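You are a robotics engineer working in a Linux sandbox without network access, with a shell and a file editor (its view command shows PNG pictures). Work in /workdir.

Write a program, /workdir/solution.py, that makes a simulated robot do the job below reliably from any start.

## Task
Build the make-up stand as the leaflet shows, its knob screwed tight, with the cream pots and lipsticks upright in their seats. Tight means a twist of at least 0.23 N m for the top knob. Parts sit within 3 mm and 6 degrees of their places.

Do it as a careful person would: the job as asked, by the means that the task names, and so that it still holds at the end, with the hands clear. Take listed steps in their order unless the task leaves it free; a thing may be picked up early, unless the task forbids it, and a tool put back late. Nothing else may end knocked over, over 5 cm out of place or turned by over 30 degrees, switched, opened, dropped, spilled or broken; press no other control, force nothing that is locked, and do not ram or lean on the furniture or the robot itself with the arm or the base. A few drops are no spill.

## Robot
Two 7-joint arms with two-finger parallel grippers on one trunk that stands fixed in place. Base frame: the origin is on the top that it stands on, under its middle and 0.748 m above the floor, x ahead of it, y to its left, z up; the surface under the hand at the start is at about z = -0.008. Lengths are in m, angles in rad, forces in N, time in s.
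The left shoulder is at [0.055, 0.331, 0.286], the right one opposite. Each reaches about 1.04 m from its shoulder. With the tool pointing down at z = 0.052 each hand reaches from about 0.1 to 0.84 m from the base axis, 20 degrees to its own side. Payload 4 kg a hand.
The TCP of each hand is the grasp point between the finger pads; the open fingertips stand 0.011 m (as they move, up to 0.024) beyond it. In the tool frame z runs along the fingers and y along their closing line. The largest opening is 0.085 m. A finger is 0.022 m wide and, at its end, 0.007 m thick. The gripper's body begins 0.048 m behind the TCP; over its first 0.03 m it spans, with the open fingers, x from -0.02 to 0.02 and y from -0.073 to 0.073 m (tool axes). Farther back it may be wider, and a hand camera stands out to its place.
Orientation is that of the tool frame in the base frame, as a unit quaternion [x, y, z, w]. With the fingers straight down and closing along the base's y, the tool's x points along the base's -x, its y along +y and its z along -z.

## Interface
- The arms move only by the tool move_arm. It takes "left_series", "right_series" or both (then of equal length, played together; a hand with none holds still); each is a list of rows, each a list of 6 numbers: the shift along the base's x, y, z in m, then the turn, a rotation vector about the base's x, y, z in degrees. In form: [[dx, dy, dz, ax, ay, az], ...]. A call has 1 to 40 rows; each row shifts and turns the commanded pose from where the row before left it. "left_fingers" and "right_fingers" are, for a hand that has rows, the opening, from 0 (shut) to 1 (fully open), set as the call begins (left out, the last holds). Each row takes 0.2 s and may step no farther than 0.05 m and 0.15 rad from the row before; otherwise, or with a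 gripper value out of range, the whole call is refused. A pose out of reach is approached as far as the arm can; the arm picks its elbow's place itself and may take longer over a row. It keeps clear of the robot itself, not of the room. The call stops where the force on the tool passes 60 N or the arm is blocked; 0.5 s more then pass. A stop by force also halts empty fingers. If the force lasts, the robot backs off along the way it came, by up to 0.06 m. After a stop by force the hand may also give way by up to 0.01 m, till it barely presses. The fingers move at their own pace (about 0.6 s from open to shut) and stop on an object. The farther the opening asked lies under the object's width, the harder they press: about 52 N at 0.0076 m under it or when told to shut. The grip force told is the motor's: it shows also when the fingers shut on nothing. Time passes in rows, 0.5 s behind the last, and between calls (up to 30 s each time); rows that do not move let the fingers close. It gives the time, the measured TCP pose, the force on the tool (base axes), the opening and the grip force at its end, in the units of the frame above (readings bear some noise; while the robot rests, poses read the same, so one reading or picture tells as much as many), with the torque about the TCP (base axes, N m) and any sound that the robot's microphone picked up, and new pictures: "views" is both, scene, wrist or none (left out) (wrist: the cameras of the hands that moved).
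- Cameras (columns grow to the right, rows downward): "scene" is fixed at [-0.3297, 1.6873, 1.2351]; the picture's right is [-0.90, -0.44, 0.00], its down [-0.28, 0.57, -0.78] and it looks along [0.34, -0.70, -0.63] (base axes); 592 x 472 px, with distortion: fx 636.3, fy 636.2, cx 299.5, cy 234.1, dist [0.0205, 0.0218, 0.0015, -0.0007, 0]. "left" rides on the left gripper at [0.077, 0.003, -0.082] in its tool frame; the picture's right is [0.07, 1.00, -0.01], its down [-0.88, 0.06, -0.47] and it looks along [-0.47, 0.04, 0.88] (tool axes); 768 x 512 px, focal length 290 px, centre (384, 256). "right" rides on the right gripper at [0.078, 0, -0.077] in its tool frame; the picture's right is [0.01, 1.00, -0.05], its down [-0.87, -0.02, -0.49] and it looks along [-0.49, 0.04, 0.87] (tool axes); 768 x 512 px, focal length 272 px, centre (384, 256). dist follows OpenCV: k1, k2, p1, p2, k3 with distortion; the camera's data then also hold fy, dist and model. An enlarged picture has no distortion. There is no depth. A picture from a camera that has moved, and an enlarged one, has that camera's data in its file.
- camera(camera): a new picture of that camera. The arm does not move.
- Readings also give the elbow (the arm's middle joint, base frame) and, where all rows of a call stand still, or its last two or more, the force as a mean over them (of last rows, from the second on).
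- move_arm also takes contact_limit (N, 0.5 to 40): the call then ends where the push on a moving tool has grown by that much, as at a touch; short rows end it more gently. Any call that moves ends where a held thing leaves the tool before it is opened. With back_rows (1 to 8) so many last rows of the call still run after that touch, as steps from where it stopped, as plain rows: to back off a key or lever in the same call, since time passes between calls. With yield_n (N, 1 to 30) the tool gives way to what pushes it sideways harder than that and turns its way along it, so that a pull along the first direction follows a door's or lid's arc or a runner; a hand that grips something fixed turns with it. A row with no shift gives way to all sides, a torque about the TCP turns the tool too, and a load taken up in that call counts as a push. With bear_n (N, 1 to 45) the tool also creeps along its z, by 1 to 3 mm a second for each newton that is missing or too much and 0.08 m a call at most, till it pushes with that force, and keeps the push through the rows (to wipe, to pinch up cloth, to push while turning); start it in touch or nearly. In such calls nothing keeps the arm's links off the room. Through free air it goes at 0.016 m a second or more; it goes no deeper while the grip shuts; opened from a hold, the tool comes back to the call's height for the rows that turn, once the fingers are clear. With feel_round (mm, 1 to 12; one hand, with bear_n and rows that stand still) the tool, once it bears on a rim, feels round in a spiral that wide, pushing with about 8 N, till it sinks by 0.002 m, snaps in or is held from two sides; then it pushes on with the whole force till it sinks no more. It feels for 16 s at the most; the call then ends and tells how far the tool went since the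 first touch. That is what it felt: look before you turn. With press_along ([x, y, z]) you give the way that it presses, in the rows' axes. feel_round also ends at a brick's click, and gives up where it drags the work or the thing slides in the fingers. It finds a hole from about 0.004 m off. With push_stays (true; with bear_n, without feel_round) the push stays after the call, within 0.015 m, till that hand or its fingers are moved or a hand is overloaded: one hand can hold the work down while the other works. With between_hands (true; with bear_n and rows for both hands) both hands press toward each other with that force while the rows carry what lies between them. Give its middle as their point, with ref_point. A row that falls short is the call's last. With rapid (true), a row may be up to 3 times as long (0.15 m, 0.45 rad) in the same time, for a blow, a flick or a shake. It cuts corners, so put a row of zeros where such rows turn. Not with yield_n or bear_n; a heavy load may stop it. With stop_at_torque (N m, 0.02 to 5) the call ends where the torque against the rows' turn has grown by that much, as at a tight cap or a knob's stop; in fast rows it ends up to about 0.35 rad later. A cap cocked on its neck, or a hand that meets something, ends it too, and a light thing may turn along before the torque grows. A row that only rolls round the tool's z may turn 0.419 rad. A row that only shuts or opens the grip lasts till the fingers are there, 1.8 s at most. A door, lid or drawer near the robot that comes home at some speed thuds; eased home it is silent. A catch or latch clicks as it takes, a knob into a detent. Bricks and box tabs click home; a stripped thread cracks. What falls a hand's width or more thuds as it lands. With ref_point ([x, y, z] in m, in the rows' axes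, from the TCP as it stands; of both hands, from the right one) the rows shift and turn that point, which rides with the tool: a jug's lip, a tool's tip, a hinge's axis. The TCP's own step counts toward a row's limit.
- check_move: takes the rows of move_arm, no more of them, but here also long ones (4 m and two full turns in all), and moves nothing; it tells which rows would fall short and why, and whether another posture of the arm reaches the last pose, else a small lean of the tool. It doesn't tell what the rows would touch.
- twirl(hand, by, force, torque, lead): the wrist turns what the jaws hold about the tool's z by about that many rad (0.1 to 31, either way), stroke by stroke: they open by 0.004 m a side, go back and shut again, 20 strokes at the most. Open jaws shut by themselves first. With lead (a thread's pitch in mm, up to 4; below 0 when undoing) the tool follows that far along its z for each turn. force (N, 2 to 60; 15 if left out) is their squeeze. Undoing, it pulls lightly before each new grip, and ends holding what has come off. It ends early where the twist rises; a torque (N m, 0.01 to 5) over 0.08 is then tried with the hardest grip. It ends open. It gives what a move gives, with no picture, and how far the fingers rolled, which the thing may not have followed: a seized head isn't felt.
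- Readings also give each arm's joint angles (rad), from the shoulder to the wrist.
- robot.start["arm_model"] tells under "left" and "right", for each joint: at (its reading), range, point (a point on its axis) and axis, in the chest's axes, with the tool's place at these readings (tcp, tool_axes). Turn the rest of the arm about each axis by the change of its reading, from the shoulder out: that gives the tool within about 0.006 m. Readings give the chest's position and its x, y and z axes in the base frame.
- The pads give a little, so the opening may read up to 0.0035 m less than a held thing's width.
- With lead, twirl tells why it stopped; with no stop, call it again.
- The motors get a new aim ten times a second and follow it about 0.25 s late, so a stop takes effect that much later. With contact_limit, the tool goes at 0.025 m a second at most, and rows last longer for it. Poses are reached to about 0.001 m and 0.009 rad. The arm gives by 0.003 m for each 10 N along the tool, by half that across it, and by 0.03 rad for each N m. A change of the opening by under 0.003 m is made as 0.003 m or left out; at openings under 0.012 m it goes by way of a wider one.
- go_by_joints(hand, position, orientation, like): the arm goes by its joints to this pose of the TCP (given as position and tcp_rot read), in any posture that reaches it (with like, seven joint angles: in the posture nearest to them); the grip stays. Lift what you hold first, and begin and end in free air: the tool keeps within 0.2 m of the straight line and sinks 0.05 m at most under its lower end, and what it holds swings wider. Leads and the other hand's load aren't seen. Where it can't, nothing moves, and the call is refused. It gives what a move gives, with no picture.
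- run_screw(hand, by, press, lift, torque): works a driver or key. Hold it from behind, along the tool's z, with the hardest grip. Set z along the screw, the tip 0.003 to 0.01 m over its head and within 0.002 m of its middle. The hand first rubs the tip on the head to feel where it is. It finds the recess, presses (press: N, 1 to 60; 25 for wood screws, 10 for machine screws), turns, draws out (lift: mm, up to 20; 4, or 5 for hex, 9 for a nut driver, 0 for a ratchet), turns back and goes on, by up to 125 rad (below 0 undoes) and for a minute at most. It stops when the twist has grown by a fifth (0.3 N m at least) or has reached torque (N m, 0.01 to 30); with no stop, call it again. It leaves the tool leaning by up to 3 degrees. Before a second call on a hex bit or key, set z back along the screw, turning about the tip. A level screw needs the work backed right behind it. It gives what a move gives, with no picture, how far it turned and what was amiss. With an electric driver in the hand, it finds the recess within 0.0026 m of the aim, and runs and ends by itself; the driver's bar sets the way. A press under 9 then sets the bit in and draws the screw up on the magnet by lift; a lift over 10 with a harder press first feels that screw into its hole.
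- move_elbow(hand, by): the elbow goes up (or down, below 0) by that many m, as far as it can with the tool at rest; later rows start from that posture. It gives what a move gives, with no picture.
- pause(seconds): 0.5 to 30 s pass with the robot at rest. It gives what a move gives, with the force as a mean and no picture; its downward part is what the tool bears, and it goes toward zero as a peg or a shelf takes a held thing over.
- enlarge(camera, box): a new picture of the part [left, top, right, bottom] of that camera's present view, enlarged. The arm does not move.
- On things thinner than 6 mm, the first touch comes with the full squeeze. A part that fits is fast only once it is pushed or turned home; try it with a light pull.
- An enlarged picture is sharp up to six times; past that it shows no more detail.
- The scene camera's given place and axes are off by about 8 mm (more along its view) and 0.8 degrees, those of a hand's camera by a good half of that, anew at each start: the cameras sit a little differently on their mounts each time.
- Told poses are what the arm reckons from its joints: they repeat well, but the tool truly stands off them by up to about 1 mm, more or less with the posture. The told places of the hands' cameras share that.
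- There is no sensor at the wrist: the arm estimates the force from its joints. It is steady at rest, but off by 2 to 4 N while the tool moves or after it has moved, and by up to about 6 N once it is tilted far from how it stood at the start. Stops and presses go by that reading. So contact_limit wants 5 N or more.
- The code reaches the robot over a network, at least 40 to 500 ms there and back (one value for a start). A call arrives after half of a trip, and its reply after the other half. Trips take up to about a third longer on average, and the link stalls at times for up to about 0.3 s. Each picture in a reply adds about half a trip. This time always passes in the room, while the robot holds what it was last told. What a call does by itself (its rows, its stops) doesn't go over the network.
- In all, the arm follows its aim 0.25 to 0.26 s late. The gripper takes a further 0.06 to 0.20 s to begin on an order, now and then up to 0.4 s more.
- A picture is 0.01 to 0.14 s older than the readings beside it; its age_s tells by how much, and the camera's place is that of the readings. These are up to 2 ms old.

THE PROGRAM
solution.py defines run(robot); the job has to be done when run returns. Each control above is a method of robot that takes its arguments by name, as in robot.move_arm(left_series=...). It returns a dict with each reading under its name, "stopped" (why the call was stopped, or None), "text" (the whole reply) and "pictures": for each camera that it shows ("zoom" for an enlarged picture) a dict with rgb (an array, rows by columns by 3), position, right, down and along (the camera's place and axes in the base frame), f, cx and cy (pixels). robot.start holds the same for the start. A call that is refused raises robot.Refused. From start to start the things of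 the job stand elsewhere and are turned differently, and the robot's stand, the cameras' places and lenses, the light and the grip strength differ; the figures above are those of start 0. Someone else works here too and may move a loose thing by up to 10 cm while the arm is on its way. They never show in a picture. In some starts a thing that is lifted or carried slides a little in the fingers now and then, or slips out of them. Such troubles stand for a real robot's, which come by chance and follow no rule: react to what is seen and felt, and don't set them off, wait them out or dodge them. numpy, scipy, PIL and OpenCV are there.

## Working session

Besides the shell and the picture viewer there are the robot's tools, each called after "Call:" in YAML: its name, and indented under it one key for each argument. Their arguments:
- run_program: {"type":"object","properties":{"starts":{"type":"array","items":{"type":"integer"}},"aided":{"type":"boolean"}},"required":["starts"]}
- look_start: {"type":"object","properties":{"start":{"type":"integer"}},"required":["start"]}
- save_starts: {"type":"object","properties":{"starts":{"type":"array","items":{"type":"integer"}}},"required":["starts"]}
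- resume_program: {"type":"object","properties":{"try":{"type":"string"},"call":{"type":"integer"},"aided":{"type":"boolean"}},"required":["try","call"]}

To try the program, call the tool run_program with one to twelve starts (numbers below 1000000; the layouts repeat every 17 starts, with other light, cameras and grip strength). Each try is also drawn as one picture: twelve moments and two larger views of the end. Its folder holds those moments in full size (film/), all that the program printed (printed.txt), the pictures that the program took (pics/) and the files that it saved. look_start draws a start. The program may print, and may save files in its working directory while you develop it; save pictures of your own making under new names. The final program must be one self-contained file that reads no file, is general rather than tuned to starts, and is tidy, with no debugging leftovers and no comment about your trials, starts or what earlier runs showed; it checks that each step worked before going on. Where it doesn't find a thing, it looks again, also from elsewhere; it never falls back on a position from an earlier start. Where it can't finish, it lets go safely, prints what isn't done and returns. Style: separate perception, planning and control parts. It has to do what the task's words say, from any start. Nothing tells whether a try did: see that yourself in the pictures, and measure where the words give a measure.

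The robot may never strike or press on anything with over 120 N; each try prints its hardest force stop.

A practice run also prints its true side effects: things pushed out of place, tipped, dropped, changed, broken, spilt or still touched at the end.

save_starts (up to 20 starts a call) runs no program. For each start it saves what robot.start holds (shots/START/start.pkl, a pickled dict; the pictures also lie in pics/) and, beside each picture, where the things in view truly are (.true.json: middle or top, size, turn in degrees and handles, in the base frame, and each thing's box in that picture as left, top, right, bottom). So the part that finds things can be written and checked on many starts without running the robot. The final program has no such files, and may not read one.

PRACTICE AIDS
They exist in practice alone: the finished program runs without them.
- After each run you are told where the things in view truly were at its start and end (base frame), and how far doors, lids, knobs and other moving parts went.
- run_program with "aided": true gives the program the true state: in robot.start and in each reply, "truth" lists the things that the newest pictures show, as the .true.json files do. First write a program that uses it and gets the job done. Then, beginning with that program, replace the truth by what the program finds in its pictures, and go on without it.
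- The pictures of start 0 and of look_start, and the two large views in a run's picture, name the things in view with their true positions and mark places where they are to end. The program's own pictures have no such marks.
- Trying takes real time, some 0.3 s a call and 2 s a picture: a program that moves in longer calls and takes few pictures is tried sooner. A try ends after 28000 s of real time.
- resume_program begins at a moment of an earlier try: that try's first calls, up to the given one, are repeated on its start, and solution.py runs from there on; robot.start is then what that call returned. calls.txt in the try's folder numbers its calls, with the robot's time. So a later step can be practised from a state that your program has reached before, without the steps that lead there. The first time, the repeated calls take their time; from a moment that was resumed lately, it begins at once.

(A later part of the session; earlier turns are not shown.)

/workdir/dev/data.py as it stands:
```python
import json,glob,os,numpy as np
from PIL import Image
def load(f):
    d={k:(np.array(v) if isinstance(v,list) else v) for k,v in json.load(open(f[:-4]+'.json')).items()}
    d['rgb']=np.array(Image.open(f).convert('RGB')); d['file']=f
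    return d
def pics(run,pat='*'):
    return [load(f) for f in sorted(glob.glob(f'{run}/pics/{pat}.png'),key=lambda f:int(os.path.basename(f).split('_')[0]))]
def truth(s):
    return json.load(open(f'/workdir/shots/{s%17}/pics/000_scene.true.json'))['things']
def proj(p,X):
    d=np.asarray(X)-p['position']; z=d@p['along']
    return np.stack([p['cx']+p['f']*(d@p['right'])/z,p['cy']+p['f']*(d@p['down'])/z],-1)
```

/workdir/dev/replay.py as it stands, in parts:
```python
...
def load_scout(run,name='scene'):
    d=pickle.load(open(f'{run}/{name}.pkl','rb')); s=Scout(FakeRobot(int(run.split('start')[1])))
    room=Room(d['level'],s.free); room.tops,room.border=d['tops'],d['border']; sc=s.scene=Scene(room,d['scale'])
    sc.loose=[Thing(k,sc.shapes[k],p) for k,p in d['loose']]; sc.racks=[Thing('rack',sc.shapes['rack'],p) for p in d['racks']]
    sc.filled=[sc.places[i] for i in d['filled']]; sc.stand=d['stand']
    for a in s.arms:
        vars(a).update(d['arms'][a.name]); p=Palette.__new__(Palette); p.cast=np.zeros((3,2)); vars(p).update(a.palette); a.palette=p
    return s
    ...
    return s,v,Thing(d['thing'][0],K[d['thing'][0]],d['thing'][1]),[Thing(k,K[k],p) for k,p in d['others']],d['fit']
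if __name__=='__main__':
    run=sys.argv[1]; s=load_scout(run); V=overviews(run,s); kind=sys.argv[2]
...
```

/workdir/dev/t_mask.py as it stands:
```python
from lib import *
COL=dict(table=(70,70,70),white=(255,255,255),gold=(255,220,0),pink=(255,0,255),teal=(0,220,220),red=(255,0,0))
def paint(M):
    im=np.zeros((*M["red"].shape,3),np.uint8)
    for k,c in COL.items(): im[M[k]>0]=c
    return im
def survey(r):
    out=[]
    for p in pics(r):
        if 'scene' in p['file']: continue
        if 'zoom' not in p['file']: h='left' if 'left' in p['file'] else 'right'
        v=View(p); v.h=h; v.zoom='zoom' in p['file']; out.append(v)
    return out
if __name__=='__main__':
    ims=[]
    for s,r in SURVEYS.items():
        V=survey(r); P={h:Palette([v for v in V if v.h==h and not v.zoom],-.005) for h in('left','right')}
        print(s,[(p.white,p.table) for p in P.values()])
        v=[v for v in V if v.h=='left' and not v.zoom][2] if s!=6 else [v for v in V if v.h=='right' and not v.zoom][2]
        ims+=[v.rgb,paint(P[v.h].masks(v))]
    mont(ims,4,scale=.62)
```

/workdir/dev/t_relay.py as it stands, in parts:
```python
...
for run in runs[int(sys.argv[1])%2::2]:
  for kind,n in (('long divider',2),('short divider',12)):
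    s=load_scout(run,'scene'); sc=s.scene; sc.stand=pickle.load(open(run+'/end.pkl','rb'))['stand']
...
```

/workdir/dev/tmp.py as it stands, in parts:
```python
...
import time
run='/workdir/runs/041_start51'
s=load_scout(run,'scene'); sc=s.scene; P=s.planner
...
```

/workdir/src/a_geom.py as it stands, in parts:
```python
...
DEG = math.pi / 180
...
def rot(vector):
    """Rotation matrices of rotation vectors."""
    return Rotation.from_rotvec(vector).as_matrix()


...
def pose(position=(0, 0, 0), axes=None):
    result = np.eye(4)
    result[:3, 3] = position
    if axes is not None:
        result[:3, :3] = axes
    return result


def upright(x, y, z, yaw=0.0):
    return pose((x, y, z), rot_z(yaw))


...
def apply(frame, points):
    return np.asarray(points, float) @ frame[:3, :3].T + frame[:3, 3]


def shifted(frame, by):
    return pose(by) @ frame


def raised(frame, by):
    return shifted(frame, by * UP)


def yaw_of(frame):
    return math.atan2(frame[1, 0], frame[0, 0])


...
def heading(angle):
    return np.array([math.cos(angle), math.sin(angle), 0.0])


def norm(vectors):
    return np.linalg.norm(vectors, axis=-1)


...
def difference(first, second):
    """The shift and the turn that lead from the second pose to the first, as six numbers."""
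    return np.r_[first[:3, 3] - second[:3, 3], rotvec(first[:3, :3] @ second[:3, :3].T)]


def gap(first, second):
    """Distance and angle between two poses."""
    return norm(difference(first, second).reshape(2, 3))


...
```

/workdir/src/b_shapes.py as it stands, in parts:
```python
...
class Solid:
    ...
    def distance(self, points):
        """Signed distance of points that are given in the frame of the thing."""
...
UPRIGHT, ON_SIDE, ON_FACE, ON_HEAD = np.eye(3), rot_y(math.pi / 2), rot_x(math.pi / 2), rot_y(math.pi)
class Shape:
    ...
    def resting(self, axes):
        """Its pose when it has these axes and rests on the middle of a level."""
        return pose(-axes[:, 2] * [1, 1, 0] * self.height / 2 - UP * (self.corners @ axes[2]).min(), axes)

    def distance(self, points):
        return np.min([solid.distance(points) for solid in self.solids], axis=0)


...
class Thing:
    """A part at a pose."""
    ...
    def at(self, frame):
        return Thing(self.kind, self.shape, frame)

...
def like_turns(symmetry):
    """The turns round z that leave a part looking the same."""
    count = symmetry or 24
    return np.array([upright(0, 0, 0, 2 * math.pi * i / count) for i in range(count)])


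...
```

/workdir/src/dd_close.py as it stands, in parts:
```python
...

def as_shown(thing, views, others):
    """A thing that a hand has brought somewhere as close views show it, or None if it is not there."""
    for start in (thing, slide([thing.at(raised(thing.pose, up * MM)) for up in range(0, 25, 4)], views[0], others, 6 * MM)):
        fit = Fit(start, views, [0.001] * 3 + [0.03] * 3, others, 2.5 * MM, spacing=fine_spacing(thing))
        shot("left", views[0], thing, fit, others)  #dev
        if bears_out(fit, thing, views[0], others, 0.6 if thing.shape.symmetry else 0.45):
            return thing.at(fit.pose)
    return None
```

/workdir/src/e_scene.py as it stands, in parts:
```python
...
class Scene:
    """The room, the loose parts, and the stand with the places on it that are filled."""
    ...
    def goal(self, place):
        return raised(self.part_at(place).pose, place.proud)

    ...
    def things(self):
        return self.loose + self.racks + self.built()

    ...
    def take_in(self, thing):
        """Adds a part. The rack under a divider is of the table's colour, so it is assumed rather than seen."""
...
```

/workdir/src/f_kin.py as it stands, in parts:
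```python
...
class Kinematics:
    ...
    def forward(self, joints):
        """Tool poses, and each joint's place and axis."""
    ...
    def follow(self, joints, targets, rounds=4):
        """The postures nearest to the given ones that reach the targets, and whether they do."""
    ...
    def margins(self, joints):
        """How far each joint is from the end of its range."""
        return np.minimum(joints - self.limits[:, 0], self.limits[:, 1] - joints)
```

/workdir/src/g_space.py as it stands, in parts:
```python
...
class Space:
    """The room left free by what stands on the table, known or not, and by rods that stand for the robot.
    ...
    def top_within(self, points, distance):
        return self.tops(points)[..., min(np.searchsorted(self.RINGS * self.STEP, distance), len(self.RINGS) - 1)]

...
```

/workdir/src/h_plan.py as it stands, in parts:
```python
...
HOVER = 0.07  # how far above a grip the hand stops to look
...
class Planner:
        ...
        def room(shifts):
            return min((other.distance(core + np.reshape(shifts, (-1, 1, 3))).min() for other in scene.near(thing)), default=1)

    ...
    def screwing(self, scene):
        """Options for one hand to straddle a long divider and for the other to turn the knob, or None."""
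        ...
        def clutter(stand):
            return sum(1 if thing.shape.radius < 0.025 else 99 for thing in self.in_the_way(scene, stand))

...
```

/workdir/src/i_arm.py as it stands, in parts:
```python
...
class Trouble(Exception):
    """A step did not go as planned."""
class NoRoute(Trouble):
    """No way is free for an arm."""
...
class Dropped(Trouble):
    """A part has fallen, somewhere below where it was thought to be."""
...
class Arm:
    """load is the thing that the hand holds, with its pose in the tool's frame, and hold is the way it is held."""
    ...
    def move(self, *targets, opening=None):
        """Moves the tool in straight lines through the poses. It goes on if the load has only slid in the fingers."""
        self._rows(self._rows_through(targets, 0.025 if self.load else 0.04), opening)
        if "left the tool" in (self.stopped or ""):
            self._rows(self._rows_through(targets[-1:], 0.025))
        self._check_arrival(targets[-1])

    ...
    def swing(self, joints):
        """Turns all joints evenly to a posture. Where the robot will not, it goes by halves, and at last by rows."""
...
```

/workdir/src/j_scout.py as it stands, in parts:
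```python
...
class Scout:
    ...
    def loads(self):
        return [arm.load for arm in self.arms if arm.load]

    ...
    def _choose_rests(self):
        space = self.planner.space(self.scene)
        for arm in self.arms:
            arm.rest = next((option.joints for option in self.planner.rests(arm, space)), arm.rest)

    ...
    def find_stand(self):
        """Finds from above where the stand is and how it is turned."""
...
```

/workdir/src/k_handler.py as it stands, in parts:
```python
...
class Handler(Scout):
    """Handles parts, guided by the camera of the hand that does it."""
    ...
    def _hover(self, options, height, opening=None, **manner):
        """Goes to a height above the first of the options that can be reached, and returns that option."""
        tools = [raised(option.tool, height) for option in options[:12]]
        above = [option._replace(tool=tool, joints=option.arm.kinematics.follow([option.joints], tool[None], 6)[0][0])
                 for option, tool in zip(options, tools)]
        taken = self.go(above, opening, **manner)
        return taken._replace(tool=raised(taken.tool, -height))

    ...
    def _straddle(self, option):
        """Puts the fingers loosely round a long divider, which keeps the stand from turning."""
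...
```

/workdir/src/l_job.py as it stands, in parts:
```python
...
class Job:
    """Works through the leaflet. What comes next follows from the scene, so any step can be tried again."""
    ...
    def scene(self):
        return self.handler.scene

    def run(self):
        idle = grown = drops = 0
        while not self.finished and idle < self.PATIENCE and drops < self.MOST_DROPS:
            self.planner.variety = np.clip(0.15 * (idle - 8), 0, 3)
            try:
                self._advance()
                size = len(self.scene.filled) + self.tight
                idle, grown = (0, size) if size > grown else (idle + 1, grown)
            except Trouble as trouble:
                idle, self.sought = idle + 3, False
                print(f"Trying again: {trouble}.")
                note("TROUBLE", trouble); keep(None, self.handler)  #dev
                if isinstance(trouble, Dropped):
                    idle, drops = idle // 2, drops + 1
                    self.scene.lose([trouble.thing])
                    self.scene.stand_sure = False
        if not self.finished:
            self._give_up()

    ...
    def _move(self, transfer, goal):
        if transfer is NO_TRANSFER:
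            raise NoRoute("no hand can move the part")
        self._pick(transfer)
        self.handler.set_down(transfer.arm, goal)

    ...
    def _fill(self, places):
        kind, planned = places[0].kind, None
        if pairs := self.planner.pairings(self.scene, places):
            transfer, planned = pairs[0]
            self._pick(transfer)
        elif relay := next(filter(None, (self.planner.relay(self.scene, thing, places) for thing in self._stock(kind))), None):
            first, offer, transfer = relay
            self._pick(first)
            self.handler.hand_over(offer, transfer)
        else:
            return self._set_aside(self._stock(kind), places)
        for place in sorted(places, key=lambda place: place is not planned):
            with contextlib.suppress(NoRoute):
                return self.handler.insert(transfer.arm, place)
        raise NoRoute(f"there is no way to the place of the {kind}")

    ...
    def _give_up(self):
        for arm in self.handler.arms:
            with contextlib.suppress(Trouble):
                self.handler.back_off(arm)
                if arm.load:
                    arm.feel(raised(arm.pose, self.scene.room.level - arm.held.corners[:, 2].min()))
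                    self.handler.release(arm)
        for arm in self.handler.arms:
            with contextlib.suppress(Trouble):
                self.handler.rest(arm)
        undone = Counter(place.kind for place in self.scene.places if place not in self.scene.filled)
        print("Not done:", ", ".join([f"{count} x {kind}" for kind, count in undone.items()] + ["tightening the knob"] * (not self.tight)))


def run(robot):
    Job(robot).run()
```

```bash
cd /workdir/dev && cat t_site.py; grep -a "PICK\|INSERT" ../runs/026_start221/log.txt | head -16 | cut -c1-120; nproc; free -g | head -2; cat ../src/j_scout.py
```

```text
from replay import *
from multiprocessing import Pool
VERB[0]=len(sys.argv)>1
def one(run):
    s=load_scout(run); sc=s.scene; t=time.process_time(); foot=sc.stock('foot')[0]
    st=s.planner.site(sc,foot); t=time.process_time()-t
    return '%s foot %s site %s yaw %.0f extra %.1f clear %s cpu %.0f'%(run[5:],foot.pose[:2,3],'same' if st is foot.pose else st[:2,3],yaw_of(st)/DEG,s.planner.extra_moves(sc,st,20),[x.kind for x in s.planner.in_the_way(sc,st)],t)
R=sys.argv[1:] or [r for r in sorted(glob.glob('runs/02[12]_*')) if not r.endswith(('1_start6','2_start3','1_start13'))]
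with Pool(2) as p:
    for r in p.imap(one,R): print(r,flush=True)
 176.5  51.8 PICK left lipstick [0.31  0.254 0.028] cost 0.7 lean 10
 218.6  52.8 PICK left foot [0.258 0.444 0.075] cost 0.5 lean 10
 256.2  55.3 PICK left large tier [0.442 0.754 0.007] cost 2.1 lean 20
 270.7  56.7 INSERT left large tier 1
 300.3  59.0 PICK left long divider [0.24  0.756 0.018] cost 1.0 lean 20
 322.5  60.2 INSERT left long divider 3
 341.8  61.3 PICK left long divider [0.262 0.728 0.018] cost 0.9 lean 10
 361.8  62.5 INSERT left long divider 5
 383.2  63.7 PICK left long divider [0.217 0.784 0.019] cost 3.4 lean 0
 402.5  64.4 INSERT left long divider 2
 425.1  65.6 PICK left long divider [0.284 0.699 0.018] cost 4.3 lean 0
 445.9  66.8 INSERT left long divider 4
 475.1  69.3 PICK left pot [0.39  0.454 0.012] cost 1.1 lean 10
 503.9  69.8 INSERT left pot 6
 517.1  71.8 PICK left pot [0.427 0.573 0.012] cost 1.3 lean 10
 543.9  72.8 INSERT left pot 9
2
               total        used        free      shared  buff/cache   available
Mem:               3           0           3           0           0           3
# =====================================================================================
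# Control: getting about and looking
# =====================================================================================

class Scout:
    """Moves the arms through free room, and keeps the scene up to date with what their cameras show."""

    def __init__(self, robot):
        self.arms = [Arm(robot, "left"), Arm(robot, "right")]
        self.planner = Planner(self.arms)
        self.scene = None
        self.overviews = []  # (arm, view), for the present or next search
        self.alarms = []  # where parts have seemed to be gone
        self.middle = np.mean([arm.pose[:3, 3] for arm in self.arms], axis=0)
        self.free = [point + 0.16 * heading(turn) for arm in self.arms for turn in np.arange(12) * 30 * DEG
                     for point in (arm.kinematics.shoulder, arm.pose[:3, 3])]

    @property
    def loads(self):
        return [arm.load for arm in self.arms if arm.load]

    def go(self, options, opening=None, make_way=True, wary=False):
        """Takes the first of the options to which a route is free, and returns it. An empty hand takes the opening there.

        If it is wary, it looks at what is below before it goes down from the route. What only the fingertips hold is kept low.
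        """
        for option in options[:12]:
            arm, other = option.arm, self.planner.other(option.arm)
            if make_way:
                self.rest(other)
            balls = arm.balls() if opening is None else np.vstack([arm.balls(), hand_balls(opening)])
            reach = self.planner.reach(arm, self.planner.space(self.scene), balls, other.joints)
            route = reach.route(arm.joints, option.joints, arm.rest, low=arm.load and arm.hold.plunge)
            if route:
                arm.travel(route)
                if gap(arm.pose, option.tool)[0] > 0.01:
                    if wary:
                        self.check_below(arm)
                    arm.move(option.tool)
                if opening is not None and not arm.load and abs(arm.width - opening) > 3 * MM:
                    arm.open_to(opening)
                return option
            note("no route", arm.name, arm.joints, option.joints)  #dev
        raise NoRoute("no arm can get to where it is needed")

    def check_below(self, arm):
        """Makes sure that the loose parts below and round a hand are where they were. So is the foot as long as it is bare."""
        view, scene = arm.wide_view(), self.scene
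        fixtures = Space(scene.room, [], self.planner.trunk)
        for thing in scene.loose + scene.built() * (len(scene.filled) == 1):
            if norm((thing.middle - arm.pose[:3, 3])[:2]) > 0.25 or any(norm(thing.middle - alarm) < 0.01 for alarm in self.alarms):
                continue
            sight = np.linspace(view.eye, thing.middle, 20)
            others = [other for other in scene.things() if norm(other.middle - thing.middle) > MM and
                      norm(sight - other.middle).min() < other.shape.bound + thing.shape.bound]
            if fixtures.clearance(sight[:16], 0.015) > 0 and is_gone(thing, view, others):
                self.alarms.append(thing.middle)
                shot("gone", view, thing)  #dev
                scene.stand_sure &= thing in scene.loose
                scene.lose([thing])
                raise Trouble(f"a {thing.kind} is no longer where it was")

    def rest(self, arm):
        if np.abs(arm.joints - arm.rest).max() > 0.1:
            self.go([posture_option(arm, arm.rest)], make_way=False)
            arm.rest = arm.joints

    def shift(self, arm, shifts):
        """Moves the tool by the first of the shifts that is free, and tells whether there was one."""
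        reach = self.planner.reach(arm, self.planner.space(self.scene), arm.balls(), self.planner.other(arm).joints)
        for shift in shifts:
            if reach.straight(arm.joints, shift, 0.01) is not None:
                arm.move(shifted(arm.pose, shift))
                return True
        return False

    def explore(self):
        """Maps the table and calibrates both cameras."""
        self.overviews = []
        if not self.scene:
            for arm in self.arms:
                arm.rise_to(0.44, LOOKING_WIDTH)
            self.overviews = [(arm, view) for arm in self.arms for view in arm.overview()]
            self._rebuild_scene(1.0, -0.005)
        discs, done = {}, 0
        while True:
            for _, view in self.overviews[done:]:
                discs.update({disc.kind: (disc, scale, view.eye) for disc, scale in discs_in(view, self.scene.room.level)
                              if view.enlarged or disc.kind not in discs})
            done = len(self.overviews)
            note("discs", [(kind, disc.pose[:3, 3], scale) for kind, (disc, scale, _) in discs.items()])  #dev
            if len(discs) == len(DISC_RADII) or not self._look_down([self.middle], 0.7):
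                break
        if not any("tier" in kind for kind in discs):
            raise Trouble("the tiers are nowhere to be seen")
        calibration = Calibration(np.median([scale for _, scale, _ in discs.values()]))
        for arm in sorted(self.arms, key=lambda arm: -effort(arm.joints, arm.rest)):
            self.scene.lose([disc for disc in self.scene.loose if disc.kind in discs])
            for disc, scale, eye in discs.values():
                self.scene.take_in(disc.at(shifted(disc.pose, (disc.middle - eye) * (calibration.scale / scale - 1))))
            self._calibrate(arm, [disc for disc in self.scene.loose if disc.kind in discs and "tier" in disc.kind], calibration)
        self._rebuild_scene(calibration.scale, calibration.level)

    def _rebuild_scene(self, scale, level):
        """Begins the scene anew from the overviews, with the cameras as they are known now."""
        room = Room(level, self.free)
        for arm in self.arms:
            views = [view for owner, view in self.overviews if owner is arm]
            arm.palette = Palette(list(zip(views[::2], views[1::2])), level) if views else arm.palette
            for view in views:
                view.camera, view.masks = view.told @ arm.correction, arm.palette.masks(view)
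                room.carve(view)
        for start, _, radius in self.planner.trunk:
            room.explain(Solid(radius, 0, 0, pose(start)).corners)
        self.scene = Scene(room, scale)
        self._choose_rests()

    def _choose_rests(self):
        space = self.planner.space(self.scene)
        for arm in self.arms:
            arm.rest = next((option.joints for option in self.planner.rests(arm, space)), arm.rest)

    def _look_down(self, interest, radius, inset=0.13):
        """Takes an overview from a new spot near those of interest, and tells whether there was one."""
        for options in self.planner.overviews(self.scene, interest, [view.eye[:2] for _, view in self.overviews], radius, inset):
            try:
                arm = self.go(options[:3], LOOKING_WIDTH).arm
            except NoRoute:
                continue
            for view in arm.overview():
                self.scene.room.carve(view)
                self.overviews.append((arm, view))
            return True
        return False

    def look_round(self, things):
        """Makes sure how much room there is next to the things. Where it seems too little for a grip, it looks from all sides."""
        scene = self.scene
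        with contextlib.suppress(Trouble):
            while self._look_down(list(scene.room.vantage_points(things)), 0.06):
                pass
            self.overviews = []
            for _ in range(7):
                things = [thing for thing in things if not self.planner.grippable(scene, thing)]
                ring = [thing.middle + 0.24 * heading(turn * 60 * DEG) for thing in things for turn in range(6)]
                if not self._look_down(ring, 0.2, inset=0.04):
                    break
        self.overviews = []
        self._choose_rests()

    def _calibrate(self, arm, tiers, calibration):
        """Looks at a tier from several sides to learn how the camera sits on the hand."""
        space = self.planner.space(self.scene)
        tier, options = max(((tier, self.planner.looks(space, tier.middle, (-30, 0, 35), (0.19, 0.32), [arm])) for tier in tiers),
                            key=lambda choice: len(choice[1]))
        options = [options[index] for index in
                   calibration.most_telling([option.tool @ arm.mount for option in options], tier.middle, 7)]
        calibration.begin(arm.name, tier)

        def took_in(view, screws):
            view.camera = view.told @ arm.correction
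            expected = Thing(tier.kind, kit_shapes(calibration.scale)[tier.kind], calibration.targets[arm.name])
            starts = [each.at(raised(each.pose, up * MM)) for each in turned(expected, (-2, 0, 2)) for up in range(-14, 15, 7)]
            fit = Fit(expected, [view], [0.01] * 3 + [0.03] * 3, start=slide(starts, view, (), 0.018).pose)
            shot("cal", view, expected, fit)  #dev
            if fit.quality > 0.7:
                calibration.add(arm.name, view, fit.pose, screws)
                for each in self.arms:
                    each.correction = calibration.corrections.get(each.name, each.correction)
            return fit.quality > 0.7

        doubtful = []
        for option in sorted(options, key=lambda option: option.joints[6] * -np.sign(arm.joints[6])):
            with contextlib.suppress(NoRoute):
                self.go([option], LOOKING_WIDTH)
                sight = arm.look(tier.at(calibration.targets[arm.name]).corners, 0.02), arm.kinematics.screws(arm.joints)
                doubtful += [] if took_in(*sight) else [sight]
        for sight in doubtful:
            took_in(*sight)
        good = len(calibration.sightings[arm.name])
        note("calibrated", arm.name, good, calibration.misses, calibration.scale, calibration.level, difference(arm.correction, pose()) * 1e3)  #dev
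        if good < 5 or calibration.misses[arm.name] > 2.5:
            raise Trouble(f"the views of the {arm.name} camera do not agree")

    def search(self):
        """Finds the parts that are missing from the scene, beginning where they were last seen."""
        scene = self.scene
        if scene.filled and not scene.stand_sure:
            with contextlib.suppress(Trouble):  # what is missing may cover it
                self.find_stand()
        survey = Survey(scene.shapes, scene.room, scene.missing(self.loads), scene.things())
        last_seen = [thing for thing in scene.last_seen if thing.kind in survey.wanted][-3:]
        near = [thing.middle for thing in last_seen] or [self.middle]
        survey.single += last_seen + [scene.part_at(place).at(scene.goal(place)) for place in scene.open_places()
                                      if scene.filled and place.kind in survey.wanted]
        for looks in range(40):
            for _, view in self.overviews[len(survey.views):]:
                survey.add(view)
            (aside, hints), lacking = survey.open_questions(), survey.lacking(0.7 if looks < (10 if last_seen else 30) else 0.52)
            hints = [hint for hint in hints if norm(np.array(near) - hint).min() < 0.6]
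            note("search", len(survey.views), dict(lacking), len(aside), len(hints))  #dev
            if not (self._look_down(aside, 0.1) or self._look_down(hints, 0.1) or (lacking and self._look_down(near, 0.65))):
                break
        for thing in survey.parts(0.52):
            scene.take_in(scene.settled(thing))
            note("found", thing.kind, thing.middle, "yaw %.0f tilt %.1f" % (yaw_of(thing.pose) / DEG, tilt_of(thing.pose) / DEG), [round(q, 2) for q, t in survey.sightings if t is thing])  #dev
        self.overviews = []
        if not last_seen:
            self.look_round(scene.loose)
        keep("scene", self) if not last_seen else None  #dev

    def find_stand(self):
        """Finds from above where the stand is and how it is turned."""
        scene = self.scene
        anchors, before = scene.anchors(scene.knob_place), scene.stand
        for distance in (0.3, 0.16, 0.16):
            top = apply(scene.stand, UP * scene.post.entry)
            options = self.planner.looks(self.planner.space(scene), top, [0], [distance], self.arms)
            arm = self.go(sorted(options, key=lambda option: bool(option.arm.load)), LOOKING_WIDTH).arm
            disc, others = scene.part_at(anchors[0]), scene.built(but=anchors[0]) + scene.loose
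            view = arm.wide_view()
            if is_gone(disc, view, others):
                shifts = np.mgrid[-0.1:0.1:6j, -0.1:0.1:6j, :1].reshape(3, -1).T
                moved = slide([disc.at(shifted(disc.pose, shift)) for shift in shifts], view, others, 0.02)
                scene.stand = moved.pose @ inverse(anchors[0].frame)
            elif distance < 0.2:
                break
        for anchor in anchors:
            if not scene.sight_stand(anchor, anchor, arm.look(scene.telling_corners(anchor)), range(-45, 45, 3)):
                scene.stand = before if anchor is anchors[0] else scene.stand
                raise Trouble("the stand is not to be seen")
```

```bash
cd /workdir && cat src/i_arm.py; cat dev/hooks.py; head -30 dev/lib.py
```

```text
# =====================================================================================
# Control: one arm with its gripper and camera
# =====================================================================================

class Trouble(Exception):
    """A step did not go as planned."""


class NoRoute(Trouble):
    """No way is free for an arm."""


class Refusal(Trouble):
    """The robot has refused a call."""


class Missed(Trouble):
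    """The fingers have not got hold of a part."""


class Dropped(Trouble):
    """A part has fallen, somewhere below where it was thought to be."""

    def __init__(self, thing, how):
        super().__init__(f"the {thing.kind} {how}")
        self.thing = thing


class Arm:
    """load is the thing that the hand holds, with its pose in the tool's frame, and hold is the way it is held."""

    FREE_BOX = (166, 0, 602, 290)  # the part of the picture beyond the fingers

    def __init__(self, robot, name):
        start = robot.start
        self.robot, self.name = robot, name
        self.kinematics = Kinematics(start["arm_model"][name], pose(start["chest position"], np.array(start["chest axes"]).T))
        self.load = self.hold = self.palette = self.way_out = None
        self._read(start)
        self.rest = self.joints
        self.first_view = View(start["pictures"][name])
        self.mount, self.correction = inverse(self.pose) @ self.first_view.told, pose()

    def _read(self, reply):
        def reading(name):
            return reply[f"{self.name}_{name}"]

        self.pose = pose(reading("position"), Rotation.from_quat(reading("tcp_rot")).as_matrix())
        self.joints = self.kinematics.follow([reading("joint angles")], self.pose[None], 2)[0][0]
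        self.width, self.squeeze, self.twist = reading("width"), reading("gripper_force"), reading("moment")[2]
        self.stopped = reply["stopped"]
        trace(self, reply)  #dev
        if self.load and self._has_lost_load():
            lost, self.load = self.held, None
            raise Dropped(lost, "slipped out of the fingers")

    def _has_lost_load(self):
        """A gentle grip hardly shows in the readings, so the camera has the last word on that."""
        if self.width < max(self.hold.width - 4 * MM, MM):
            return True
        return self.squeeze < 0.5 and presence(self.held, self.look(self.held.corners, of_load=True), []) < 0.5

    @property
    def held(self):
        return self.load.at(self.pose @ self.load.pose)

    @property
    def hand(self):
        return Thing("hand", hand_shape(self.width, MM), self.pose)

    def balls(self):
        """The hand as it is now, with its load."""
        return np.vstack([hand_balls(self.width)] + ([thing_balls(self.load)] if self.load else []))

    def _order(self, control, **arguments):
        try:
            reply = control(**arguments)
        except self.robot.Refused as refusal:
            raise Refusal(f"the {self.name} arm refused to move: {refusal}") from None
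        self._read(reply)

    def _rows(self, rows, opening=None, **limits):
        if opening is not None:
            limits[f"{self.name}_fingers"] = float(np.clip(opening / FULL_WIDTH, 0, 1))
        rows = np.array(rows) / np.repeat([1, DEG], 3)
        self._order(self.robot.move_arm, **{f"{self.name}_series": rows.tolist()}, **limits)

    def _rows_through(self, targets, step):
        rows = []
        for start, end in zip([self.pose, *targets], targets):
            count = max(math.ceil((gap(start, end) / [step, 0.12]).max()), 1)
            rows += [difference(end, start) / count] * count
        return rows

    def _check_arrival(self, target):
        if self.stopped or (gap(self.pose, target) > [0.006, 0.04]).any():
            raise Trouble(f"the {self.name} arm did not get where it was sent: {self.stopped or 'out of reach'}")

    def move(self, *targets, opening=None):
        """Moves the tool in straight lines through the poses. It goes on if the load has only slid in the fingers."""
        self._rows(self._rows_through(targets, 0.025 if self.load else 0.04), opening)
        if "left the tool" in (self.stopped or ""):
            self._rows(self._rows_through(targets[-1:], 0.025))
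        self._check_arrival(targets[-1])

    def rise_to(self, height, opening=None):
        """Goes straight up to a height, as far as the arm can."""
        self._rows(self._rows_through([raised(self.pose, max(height - self.pose[2, 3], 0))], 0.04), opening)

    def feel(self, target, force=8):
        """Moves towards a pose till the tool meets that much force. Returns how far it stopped short."""
        self._rows(self._rows_through([target], 0.02), contact_limit=force)
        return gap(self.pose, target)[0]

    def swing(self, joints):
        """Turns all joints evenly to a posture. Where the robot will not, it goes by halves, and at last by rows."""
        legs = np.linspace(self.joints, joints, math.ceil((np.abs(joints - self.joints) / np.r_[[1.1] * 6, 3.3]).max() + 1e-9) + 1)
        for start, like in zip(legs, legs[1:]):
            way = self.kinematics.forward(np.linspace(start, like, 5)[1:])[0]
            try:
                self._order(self.robot.go_by_joints, hand=self.name, position=way[-1][:3, 3].tolist(), like=like.tolist(),
                            orientation=Rotation.from_matrix(way[-1][:3, :3]).as_quat().tolist())
            except Refusal:
                note("REFUSED", start, like, __import__("sys").exc_info()[1])  #dev
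                if np.abs(like - start).max() > 0.4:
                    self.swing((start + like) / 2)
                    self.swing(like)
                else:
                    self.move(*way)
            self._check_arrival(way[-1])

    def travel(self, route):
        """Goes up to the route and along it."""
        first = self.kinematics.forward(route[0][None])[0][0]
        if gap(first, self.pose)[0] > 0.01:
            self.move(first)
        for before, joints in zip(route, route[1:]):
            if joints is not before:
                self.swing(joints)

    def open_to(self, opening):
        self._rows([np.zeros(6)], opening)

    def grip(self, width, hardest=False):
        """Grips a sturdy thing firmly, and tells whether it has the expected width."""
        self.open_to(0.0 if hardest else width - 0.008)
        return self.squeeze > 5 and -min(3.5 * MM, width - MM) < self.width - width < 2.5 * MM

    def grip_gently(self, width):
        """Shuts a little farther each time till the fingers just bear on a fragile thing, and tells whether they do."""
        for under in np.arange(0.8, 2.7, 0.33) * MM:
            if self.width < width + 2 * MM:
                self.open_to(width + 4 * MM)
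            self.open_to(width - under)
            at_once = self.squeeze
            if at_once > 1.0:
                self._order(self.robot.pause, seconds=0.5)
                if at_once + 2 * self.squeeze > 3 * 1.4:
                    return True
        return False

    def roll(self, angle, step, sink=0.0, **limits):
        """Turns the upright tool clockwise, as seen from above, by step in each row."""
        count = max(math.ceil(abs(angle) / step - 1e-6), 1)
        self._rows([np.array([0, 0, -sink, 0, 0, -angle]) / count] * count, **limits)

    def room_to_roll(self):
        """How far the wrist can still turn the upright tool clockwise."""
        low, high = self.kinematics.limits[6]
        return self.joints[6] - low if self.kinematics.forward(self.joints[None])[2][0, 6, 2] > 0 else high - self.joints[6]

    def inch_round(self):
        """Turns on in small steps, and yields the twist after each."""
        for _ in range(min(16, int(self.room_to_roll() / 0.06) - 2)):
            self.roll(0.06, 0.03)
            yield self.twist

    def _view(self, picture, of_load=False):
        view = View(picture, self.correction, self.outlook(self.pose).screens[:1 if of_load else None])
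        if self.palette:
            view.masks = self.palette.masks(view)
        return view

    def outlook(self, tool):
        """A view without a picture of its own, which tells what the camera would have before it at a tool pose."""
        view = copy.copy(self.first_view)
        view.camera = tool @ self.mount @ self.correction
        view.screens = [self.hand.at(tool)] + ([self.load.at(tool @ self.load.pose)] if self.load else [])
        return view

    def look(self, points, margin=0.012, of_load=False):
        """An enlarged view of the points and of a margin round them."""
        outlook = self.outlook(self.pose)
        pixels, border = outlook.project(points), margin / outlook.pixel_size(points.mean(0))
        low = np.clip(pixels.min(0) - border, 0, outlook.size - 64)
        high = np.clip(pixels.max(0) + border, low + 64, outlook.size)
        reply = self.robot.enlarge(camera=self.name, box=np.r_[low, high].astype(int).tolist())
        return self._view(reply["pictures"]["zoom"], of_load)

    def wide_view(self):
        return self._view(self.robot.camera(camera=self.name)["pictures"][self.name])

    def overview(self):
        """The whole picture, and an enlarged one of what lies beyond the fingers."""
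        return [self.wide_view(), self._view(self.robot.enlarge(camera=self.name, box=list(self.FREE_BOX))["pictures"]["zoom"])]



import time as _time, pickle as _pickle, os as _os
np.set_printoptions(precision=3, suppress=True, linewidth=220)
_LOG = open('log.txt', 'w'); _S = dict(t=0, n=0, calls=0)
def note(*a): print('%6.1f %5.1f' % (_S['t'], _time.process_time()), *a, file=_LOG, flush=True)
def trace(arm, r):
    _S['t'] = r['time_s']; h = arm.name
    extra = [l for l in r['text'].split('\n') if 'heard' in l or 'reach' in l]
    aim = _S.get('aim' + h); e = (arm.pose[:3, 3] - aim) * 1e3 if aim is not None else np.zeros(3)
    if r['stopped']: _S['aim' + h] = arm.pose[:3, 3].copy()
    note('   .', h[0], (arm.pose[:3, 3] * 1e3).round(1), 'e', e.round(1), 'F', r[h + '_wrist_force'], 'w %.1f g %.1f Mz %.2f' % (arm.width * 1e3, arm.squeeze, arm.twist), (r['stopped'] or '')[:75], *extra)
_order0 = Arm._order
def _order(self, control, **k):
    h = self.name; aim = _S.get('aim' + h, self.pose[:3, 3])
    _S['aim' + h] = np.array(k['position']) if 'position' in k else aim + np.sum(k.get(h + '_series', [[0] * 3]), 0)[:3]
    return _order0(self, control, **k)
Arm._order = _order
def shot(tag, view, thing, fit=None, others=(), taken=True):
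    tag += '' if taken else '_no'; _S['n'] += 1; _os.makedirs('o', exist_ok=True); im = view.rgb.copy()
    for t, col in ((thing, (255, 0, 0)), (thing.at(fit.pose) if fit else None, (0, 255, 0))):
        if t is None: continue
        for p in view.project(apply(t.pose, Edges(t, view, others).local)):
            cv2.circle(im, tuple(int(round(x * 16)) for x in p), 20, col, -1, cv2.LINE_AA, 4)
    if taken: cv2.imwrite('o/%03d_%s.jpg' % (_S['n'], tag), im[..., ::-1])
    _pickle.dump(dict(told=view.told, camera=view.camera, f=view.focal, thing=(thing.kind, thing.pose), fit=fit and fit.pose, others=[(t.kind, t.pose) for t in others],
                      screens=[(t.kind, t.pose, t.shape.solids[3].frame[1, 3] if t.kind == 'hand' else 0) for t in view.screens]), open('o/%03d.pkl' % _S['n'], 'wb'))
    if fit:
        d = np.r_[(thing.at(fit.pose).middle - thing.middle) * 1e3, difference(fit.pose, thing.pose)[3:] / DEG]
        note('FIT %03d' % _S['n'], tag, thing.kind, 'q %.2f w %.2f n %d' % (fit.quality, fit.weakest, fit.count), d.round(1))
def keep(name, scout):
    sc = scout.scene
    if name is None: _S['tr'] = _S.get('tr', 0) + 1; name = 'trouble%d' % _S['tr']
    if not sc: return
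    _pickle.dump(dict(tops=sc.room.tops, border=sc.room.border, level=sc.room.level, scale=sc.unit / MM, stand=sc.stand,
                      loose=[(t.kind, t.pose) for t in sc.loose], racks=[t.pose for t in sc.racks], last=[(t.kind, t.pose) for t in sc.last_seen], filled=[sc.places.index(p) for p in sc.filled],
                      arms={a.name: dict(joints=a.joints, rest=a.rest, correction=a.correction, mount=a.mount, palette=vars(a.palette)) for a in scout.arms}), open(name + '.pkl', 'wb'))
_print = print
def print(*a, **k):
    if not (a and str(a[0]).startswith('Trying')): _print(*a, **k)
import sys,pickle,time,glob; sys.path.insert(0,'/workdir/dev')
from data import *; from mont import mont
for _f in sorted(glob.glob('/workdir/src/*.py')): exec(compile(open(_f).read(),_f,'exec'))
np.set_printoptions(precision=3,suppress=True,linewidth=200)
def draw(view,things,others=(),im=None,col=(0,255,0),k=1):
    im=cv2.resize(view.rgb,None,fx=k,fy=k,interpolation=cv2.INTER_CUBIC) if im is None else im
    for t in things:
        e=Edges(t,view,[o for o in others if o is not t])
        for p in view.project(apply(t.pose,e.local)):
            cv2.circle(im,tuple(int(round(x*16)) for x in (p+.5)*k-.5),14,col,-1,cv2.LINE_AA,4)
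    return im
SURVEYS={0:'runs/005_start0',**{i:'runs/006_start%d'%i for i in range(1,9)}}
def true_things(s):
    tr=truth(s); sc=np.mean([t['size'][0]/.2 for t in tr if t['name']=='large tier']+[t['size'][2]/.167 for t in tr if t['name']=='stand foot']); K=kit_shapes(sc)
    N={'stand foot':'foot','square sleeve':'sleeve','cream pot':'pot'}
    return sc,tr[0]['foot_top_z'][0],[Thing(N.get(t['name'],t['name']),K[N.get(t['name'],t['name'])],upright(*t['centre'][:2],t['foot_top_z'][0],t['yaw']*DEG)) for t in tr if N.get(t['name'],t['name']) in K]
VERB=[True]
def note(*a):
    if VERB[0]: print(*a)
def trace(*a): pass

def shot(*a): pass
```

```bash
cd /workdir/dev && cat > dry.py <<'E'
"""Dry run of the job's planning with ideal execution: python dry.py MODE SEED [run...]; MODE: plain|move|drop"""
from replay import *
import replay, t_mask, lib, traceback
from multiprocessing import Pool
G=Job.run.__globals__
G['keep']=lambda *a:None; G['as_shown']=lambda t,*a,**k:t
def _move(s,*T,opening=None):
    for t in T:
        st=s.pose; n=max(math.ceil((gap(st,t)/[.02,.12]).max()),1); d=difference(t,st)
        for k in range(1,n+1):
            p=pose(st[:3,3]+d[:3]*k/n,rot(d[3:]*k/n)@st[:3,:3]); j,ok=s.kinematics.follow([s.joints],p[None],4)
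            if not ok[0] or s.kinematics.margins(j).min()<-.15: raise Trouble('out of reach')
            s.pose,s.joints=p,j[0]
def _swing(s,j): s.joints=j; s.pose=s.kinematics.forward(j[None])[0][0]
def _rise(s,h,o=None):
    with contextlib.suppress(Trouble): s.move(raised(s.pose,max(h-s.pose[2,3],0)))
def _open(s,w,**k): s.width=w; return True
Arm.move=_move; Arm.swing=_swing; Arm.rise_to=_rise; Arm.open_to=Arm.grip=Arm.grip_gently=_open
Arm.feel=lambda s,t,f=8:s.move(t) or 0; Arm.look=Arm.wide_view=lambda *a,**k:None
for n in 'check_below _refind _check_load _sight_stand explore'.split(): setattr(Handler,n,lambda *a,**k:None)
Handler.look_round=lambda s,t:s._choose_rests()
Scene.sight_stand=lambda s,*a,**k:setattr(s,'stand_sure',True) or True
G['is_gone']=lambda *a:False
def _search(s):
    if s.scene.filled and not s.scene.stand_sure: s.find_stand()
    for t in s.lying: s.scene.take_in(t)
    s.lying=[]
Handler.search=_search
def _tighten(s,place):
    plan=s.planner.screwing(s.scene)
    if not plan: raise NoRoute('no screwing')
    s._straddle(plan[0]); s._hover([plan[1]],HOVER,.04,make_way=False)
Handler.tighten=_tighten
_shove=Handler.shove
def shove(s,t,o,shift): _shove(s,t,o,shift); s.lying.append(t.at(shifted(t.pose,shift*.8))); s.events.append('shove')
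Handler.shove=shove
for n,tag in (('set_down','down'),('hand_over','relay')):
    def wrap_(f,tag):
        def g(s,*a): s.events.append(tag+':'+s.loads[0].kind[:5].strip()); return f(s,*a)
        return g
    setattr(Handler,n,wrap_(getattr(Handler,n),tag))
def free(s,t,but=None,m=.004):
    sc=s.scene; c=apply(t.pose,t.shape.core)
    return min(o.distance(c).min() for o in sc.things() if o is not but)>m+.003 and Space(sc.room,[o for o in sc.things() if o is not but]).top_within(np.vstack([c,t.corners]),m).max()<sc.room.level+.004 and all(norm((t.corners-a.kinematics.shoulder)[:,:2]).min()>.07 for a in s.arms)
_insert=Handler.insert
def insert(s,arm,place):
    if place.kind in s.drops:
        s.drops.remove(place.kind); sc=s.scene; sh=arm.load.shape; a,b=arm.pose[:3,3],sc.goal(place)[:3,3]
        for k in range(500):
            c=(a+(b-a)*s.rng.random()**2)[:2]+s.rng.normal(0,.04,2)
            t=Thing(place.kind,sh,upright(*c,sc.room.level,s.rng.uniform(0,7))@sh.resting(ON_FACE if 'divider' in place.kind else ON_SIDE)@like_turns(2)[s.rng.integers(2)])
            if free(s,t): break
        s.lying.append(t); lost,arm.load=arm.held,None; raise Dropped(lost,'@%.2f,%.2f'%tuple(c))
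    return _insert(s,arm,place)
Handler.insert=insert
def one(run):
    s=load_scout(run); s.__class__=Handler; s.lying=[]; s.events=[]; sc=s.scene; s.rng=rng=np.random.default_rng([SEED,int(run.split('start')[1])]); s.drops=[]
    for a in s.arms: a.swing(a.joints)
    if 'move' in MODE:
        for k in range(500):
            o=[t for t in sc.loose if 'divider' not in t.kind]; o=o[rng.integers(len(o))]; t=o.at(shifted(o.pose,heading(rng.uniform(0,7))*rng.uniform(.07,.1)))
            if free(s,t,o,.012): o.pose=t.pose; s.events.append('moved '+o.kind); break
    if 'drop' in MODE: s.drops=['long divider','short divider',rng.choice(['sleeve','knob','lipstick'])]
    J=Job.__new__(Job); J.handler,J.planner=s,s.planner; J.explored=J.sought=True; J.sited=J.tight=J.finished=False
    G['print']=lambda *a:(s.events.append(' '.join(map(str,a)).replace('Trying again: ','!').replace('the ','')),VERB[0] and sys.stdout.write(' '.join(map(str,a))+'\n')) if a and str(a[0]).startswith(('Trying','Not done')) else sys.stdout.write(' '.join(map(str,a))+'\n')
    t0=time.process_time()
    try: J.run()
    except Exception: s.events.append(traceback.format_exc()[-400:])
    ev=[k+('*%d'%n if (n:=len(list(g)))>1 else '') for k,g in itertools.groupby(s.events)]
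    return '%s L%d %s cpu %.0f site %s %.0f | %s'%(os.path.basename(run).replace('_start',':'),int(run.split('start')[1])%17,'ok' if J.finished else 'FAIL',time.process_time()-t0,sc.stand[:2,3].round(2),yaw_of(sc.stand)/DEG%90,' '.join(ev)[:420])
if __name__=='__main__':
    MODE,SEED=sys.argv[1],int(sys.argv[2]); A=sys.argv[3:]
    R=sorted(os.path.dirname(f) for f in glob.glob('/workdir/runs/*/scene.pkl')); R=[r for r in R if int(os.path.basename(r)[:3])>=24]
    R=list({r.split('start')[1]:r for r in R}.values())
    if A and A[0][0]=='L': R=[r for r in R if 'L%d'%(int(r.split('start')[1])%17) in A]
    elif A: R=['/workdir/runs/'+a.replace(':','_start') for a in A]
    VERB[0]=len(R)==1
    with Pool(2,maxtasksperchild=3) as p:
        for r in p.imap(one,R): sys.stdout.write(r+'\n'); sys.stdout.flush()
E
time python dry.py plain 0 L0 2>&1 | tail -20
```

```text
024:204 L0 ok cpu 37 site [0.4  0.36] 45 | down:sleev down:pot down:foot
026:221 L0 FAIL cpu 60 site [0.26 0.44] 90 | down:pot down:long !no hand has room to move long divider.*20 Not done: 1 x long divider, 4 x pot, 1 x sleeve, 1 x small tier, 4 x short divider, 1 x knob, 4 x lipstick, tightening knob
041:51 L0 FAIL cpu 55 site [0.26 0.45] 1 | down:pot !no hand has room to move long divider.*20 Not done: 1 x long divider, 4 x pot, 1 x sleeve, 1 x small tier, 4 x short divider, 1 x knob, 4 x lipstick, tightening knob
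real	1m33.163s
user	2m31.841s
sys	0m0.650s
```

```bash
cd /workdir/dev && cat > /tmp/e.py <<'E'
import sys; sys.path.insert(0,'/workdir/dev'); from ed import sub
sub('h_plan',
("""            if len(tried) >= 10 or any(norm(spot - other) < 0.05 for other in tried) or clutter(pose(spot)) + 1 >= least:
                continue
""","""            most, apart, yaws = (10, 0.05, (0, 45)) if least < np.inf else (40, 0.03, (0, 45, 22, 67))
            if len(tried) >= most or any(norm(spot - other) < apart for other in tried) or clutter(pose(spot)) + 1 >= least:
                continue
"""),
("for yaw in (0, 45)):\n                if clutter","for yaw in yaws):\n                if clutter"))
E
python /tmp/e.py; (python dry.py plain 0 > /tmp/dry_plain.txt 2>&1 &) ; sleep 560; cat /tmp/dry_plain.txt
```

```text
024:200 L13 ok cpu 18 site [ 0.36 -0.03] 15 | 
024:202 L15 ok cpu 18 site [ 0.31 -0.06] 80 | down:pot
024:203 L16 ok cpu 80 site [0.36 0.48] 0 | down:lipst down:pot down:foot
024:204 L0 ok cpu 40 site [0.4  0.36] 45 | down:sleev down:pot down:foot
024:205 L1 ok cpu 25 site [ 0.32 -0.04] 82 | down:sleev down:pot
024:206 L2 FAIL cpu 34 site [0.28 0.12] 0 | down:foot !no hand has room to move short divider.*20 Not done: 1 x short divider, 1 x knob, 4 x lipstick, tightening knob
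024:207 L3 ok cpu 19 site [0.28 0.08] 0 | down:foot
024:208 L4 ok cpu 17 site [ 0.31 -0.01] 14 | 
024:209 L5 ok cpu 18 site [0.37 0.16] 16 | down:pot
024:211 L7 ok cpu 33 site [0.38 0.  ] 0 | down:pot down:foot
026:212 L8 ok cpu 26 site [0.4  0.32] 45 | down:foot
026:213 L9 ok cpu 18 site [0.33 0.12] 28 | 
026:214 L10 ok cpu 16 site [0.29 0.11] 16 | 
026:215 L11 ok cpu 17 site [ 0.29 -0.04] 67 | 
026:216 L12 ok cpu 18 site [ 0.24 -0.01] 12 | 
026:217 L13 ok cpu 25 site [0.34 0.  ] 22 | down:foot
026:218 L14 ok cpu 18 site [ 0.26 -0.14] 78 | 
026:219 L15 ok cpu 19 site [ 0.3  -0.06] 85 | down:pot
026:220 L16 ok cpu 55 site [0.36 0.44] 67 | down:lipst down:foot
026:221 L0 FAIL cpu 122 site [0.26 0.44] 90 | down:pot down:long !no hand has room to move long divider.*20 Not done: 1 x long divider, 4 x pot, 1 x sleeve, 1 x small tier, 4 x short divider, 1 x knob, 4 x lipstick, tightening knob
026:227 L6 ok cpu 34 site [ 0.31 -0.16] 35 | down:long
027:10 L10 ok cpu 18 site [0.29 0.11] 12 | 
027:11 L11 ok cpu 16 site [ 0.29 -0.04] 58 | 
027:2 L2 ok cpu 22 site [0.28 0.12] 0 | down:foot
027:3 L3 ok cpu 20 site [0.28 0.08] 0 | down:foot
027:4 L4 ok cpu 19 site [ 0.31 -0.01] 16 | 
027:5 L5 ok cpu 23 site [0.36 0.1 ] 0 | down:foot
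030:19 L2 ok cpu 37 site [0.28 0.12] 0 | down:foot !no hand has room to move short divider.*4
030:20 L3 ok cpu 21 site [0.26 0.06] 45 | down:foot
031:21 L4 ok cpu 18 site [ 0.31 -0.01] 2 | 
030:27 L10 ok cpu 18 site [0.29 0.11] 8 | 
030:28 L11 ok cpu 17 site [ 0.29 -0.04] 66 | 
031:22 L5 ok cpu 23 site [0.36 0.1 ] 0 | down:foot
031:23 L6 ok cpu 19 site [ 0.31 -0.16] 25 | 
032:24 L7 ok cpu 30 site [0.38 0.  ] 0 | down:pot down:foot
032:25 L8 ok cpu 43 site [0.4  0.32] 45 | down:foot !no hand has room to move short divider.*3
033:26 L9 ok cpu 21 site [0.33 0.12] 35 | !no arm can get to where it is needed.*5
032:30 L13 ok cpu 25 site [0.34 0.  ] 67 | down:foot
032:31 L14 ok cpu 16 site [ 0.26 -0.14] 85 | 
```

```bash
sleep 420; tail -n +40 /tmp/dry_plain.txt; pgrep -f dry.py | wc -l
```

```text
032:32 L15 ok cpu 17 site [ 0.31 -0.06] 83 | down:pot
032:35 L1 ok cpu 47 site [0.3 0. ] 45 | down:sleev down:foot !no hand has room to move short divider.*3
033:36 L2 ok cpu 20 site [0.28 0.12] 0 | down:foot
033:37 L3 ok cpu 20 site [0.26 0.06] 45 | down:foot
033:38 L4 ok cpu 16 site [ 0.31 -0.01] 13 | 
033:39 L5 ok cpu 22 site [0.36 0.1 ] 45 | down:foot
033:40 L6 ok cpu 16 site [ 0.31 -0.16] 30 | 
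033:41 L7 ok cpu 33 site [0.38 0.  ] 0 | down:pot down:foot
034:42 L8 ok cpu 40 site [0.38 0.44] 0 | down:sleev down:foot
034:43 L9 ok cpu 15 site [0.33 0.12] 25 | 
034:44 L10 ok cpu 14 site [0.29 0.12] 12 | 
034:45 L11 ok cpu 14 site [ 0.29 -0.04] 57 | 
034:46 L12 ok cpu 22 site [0.26 0.  ] 45 | down:foot
034:47 L13 ok cpu 20 site [0.34 0.  ] 0 | down:foot
034:48 L14 ok cpu 17 site [ 0.26 -0.14] 82 | 
036:229 L8 ok cpu 23 site [0.4  0.32] 45 | down:foot
036:230 L9 ok cpu 16 site [0.33 0.12] 32 | 
040:53 L2 ok cpu 20 site [0.28 0.12] 0 | down:foot
040:54 L3 ok cpu 20 site [0.26 0.06] 45 | down:foot
040:55 L4 ok cpu 17 site [ 0.31 -0.01] 16 | 
040:56 L5 ok cpu 22 site [0.36 0.1 ] 22 | down:foot
040:61 L10 ok cpu 16 site [0.29 0.12] 12 | 
040:62 L11 ok cpu 25 site [ 0.29 -0.04] 58 | 
041:49 L15 ok cpu 16 site [ 0.31 -0.06] 86 | 
041:51 L0 ok cpu 40 site [0.36 0.32] 22 | down:lipst down:foot down:long down:short
041:52 L1 ok cpu 37 site [0.3 0. ] 45 | down:sleev down:foot
041:57 L6 ok cpu 16 site [ 0.31 -0.16] 39 | 
041:58 L7 ok cpu 32 site [0.38 0.  ] 0 | down:pot down:foot
041:59 L8 ok cpu 40 site [0.4  0.32] 0 | down:foot down:long
041:60 L9 ok cpu 16 site [0.33 0.12] 27 | 
0
```

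```bash
cd /workdir/dev && python dry.py plain 0 024:206 2>&1 | grep -v "^site" | cut -c1-160 | sed -n 20,45p
```

```text
LEFT long divider off [ 0.  0.  0.  0. -0.  0.]
PICK left long divider [0.208 0.503 0.026] cost 4.4 lean 10
INSERT left long divider 3
DOWN long divider 0 0 off [ 0. -0. -1.  0. -0. -0.]
LEFT long divider off [ 0.  0.  0.  0. -0. -0.]
PICK left pot [0.467 0.296 0.021] cost 0.9 lean 30
INSERT left pot 6
DOWN pot 0 0 off [-0. -0. -1. -0.  0. -0.]
LEFT pot off [ 0.  0.  0. -0. -0.  0.]
PICK left pot [0.16  0.399 0.019] cost 1.3 lean 40
INSERT left pot 9
DOWN pot 0 0 off [-0.  0. -1.  0.  0.  0.]
LEFT pot off [0. 0. 0. 0. 0. 0.]
PICK left pot [0.303 0.352 0.02 ] cost 1.6 lean 20
INSERT left pot 8
DOWN pot 0 0 off [ 0.  0. -1.  0. -0. -0.]
LEFT pot off [ 0.  0.  0.  0.  0. -0.]
PICK right pot [0.439 0.231 0.019] cost 2.3 lean 10
INSERT right pot 7
DOWN pot 0 0 off [ 0. -0. -1. -0.  0.  0.]
LEFT pot off [ 0.  0.  0. -0.  0. -0.]
PICK right sleeve [0.314 0.282 0.038] cost 1.3 lean 10
INSERT right sleeve 10
DOWN sleeve 0 0 off [-0. -0. -1.  0. -0.  0.]
LEFT sleeve off [ 0.  0.  0.  0. -0.  0.]
PICK right small tier [ 0.464 -0.076  0.014] cost 1.1 lean 10
```

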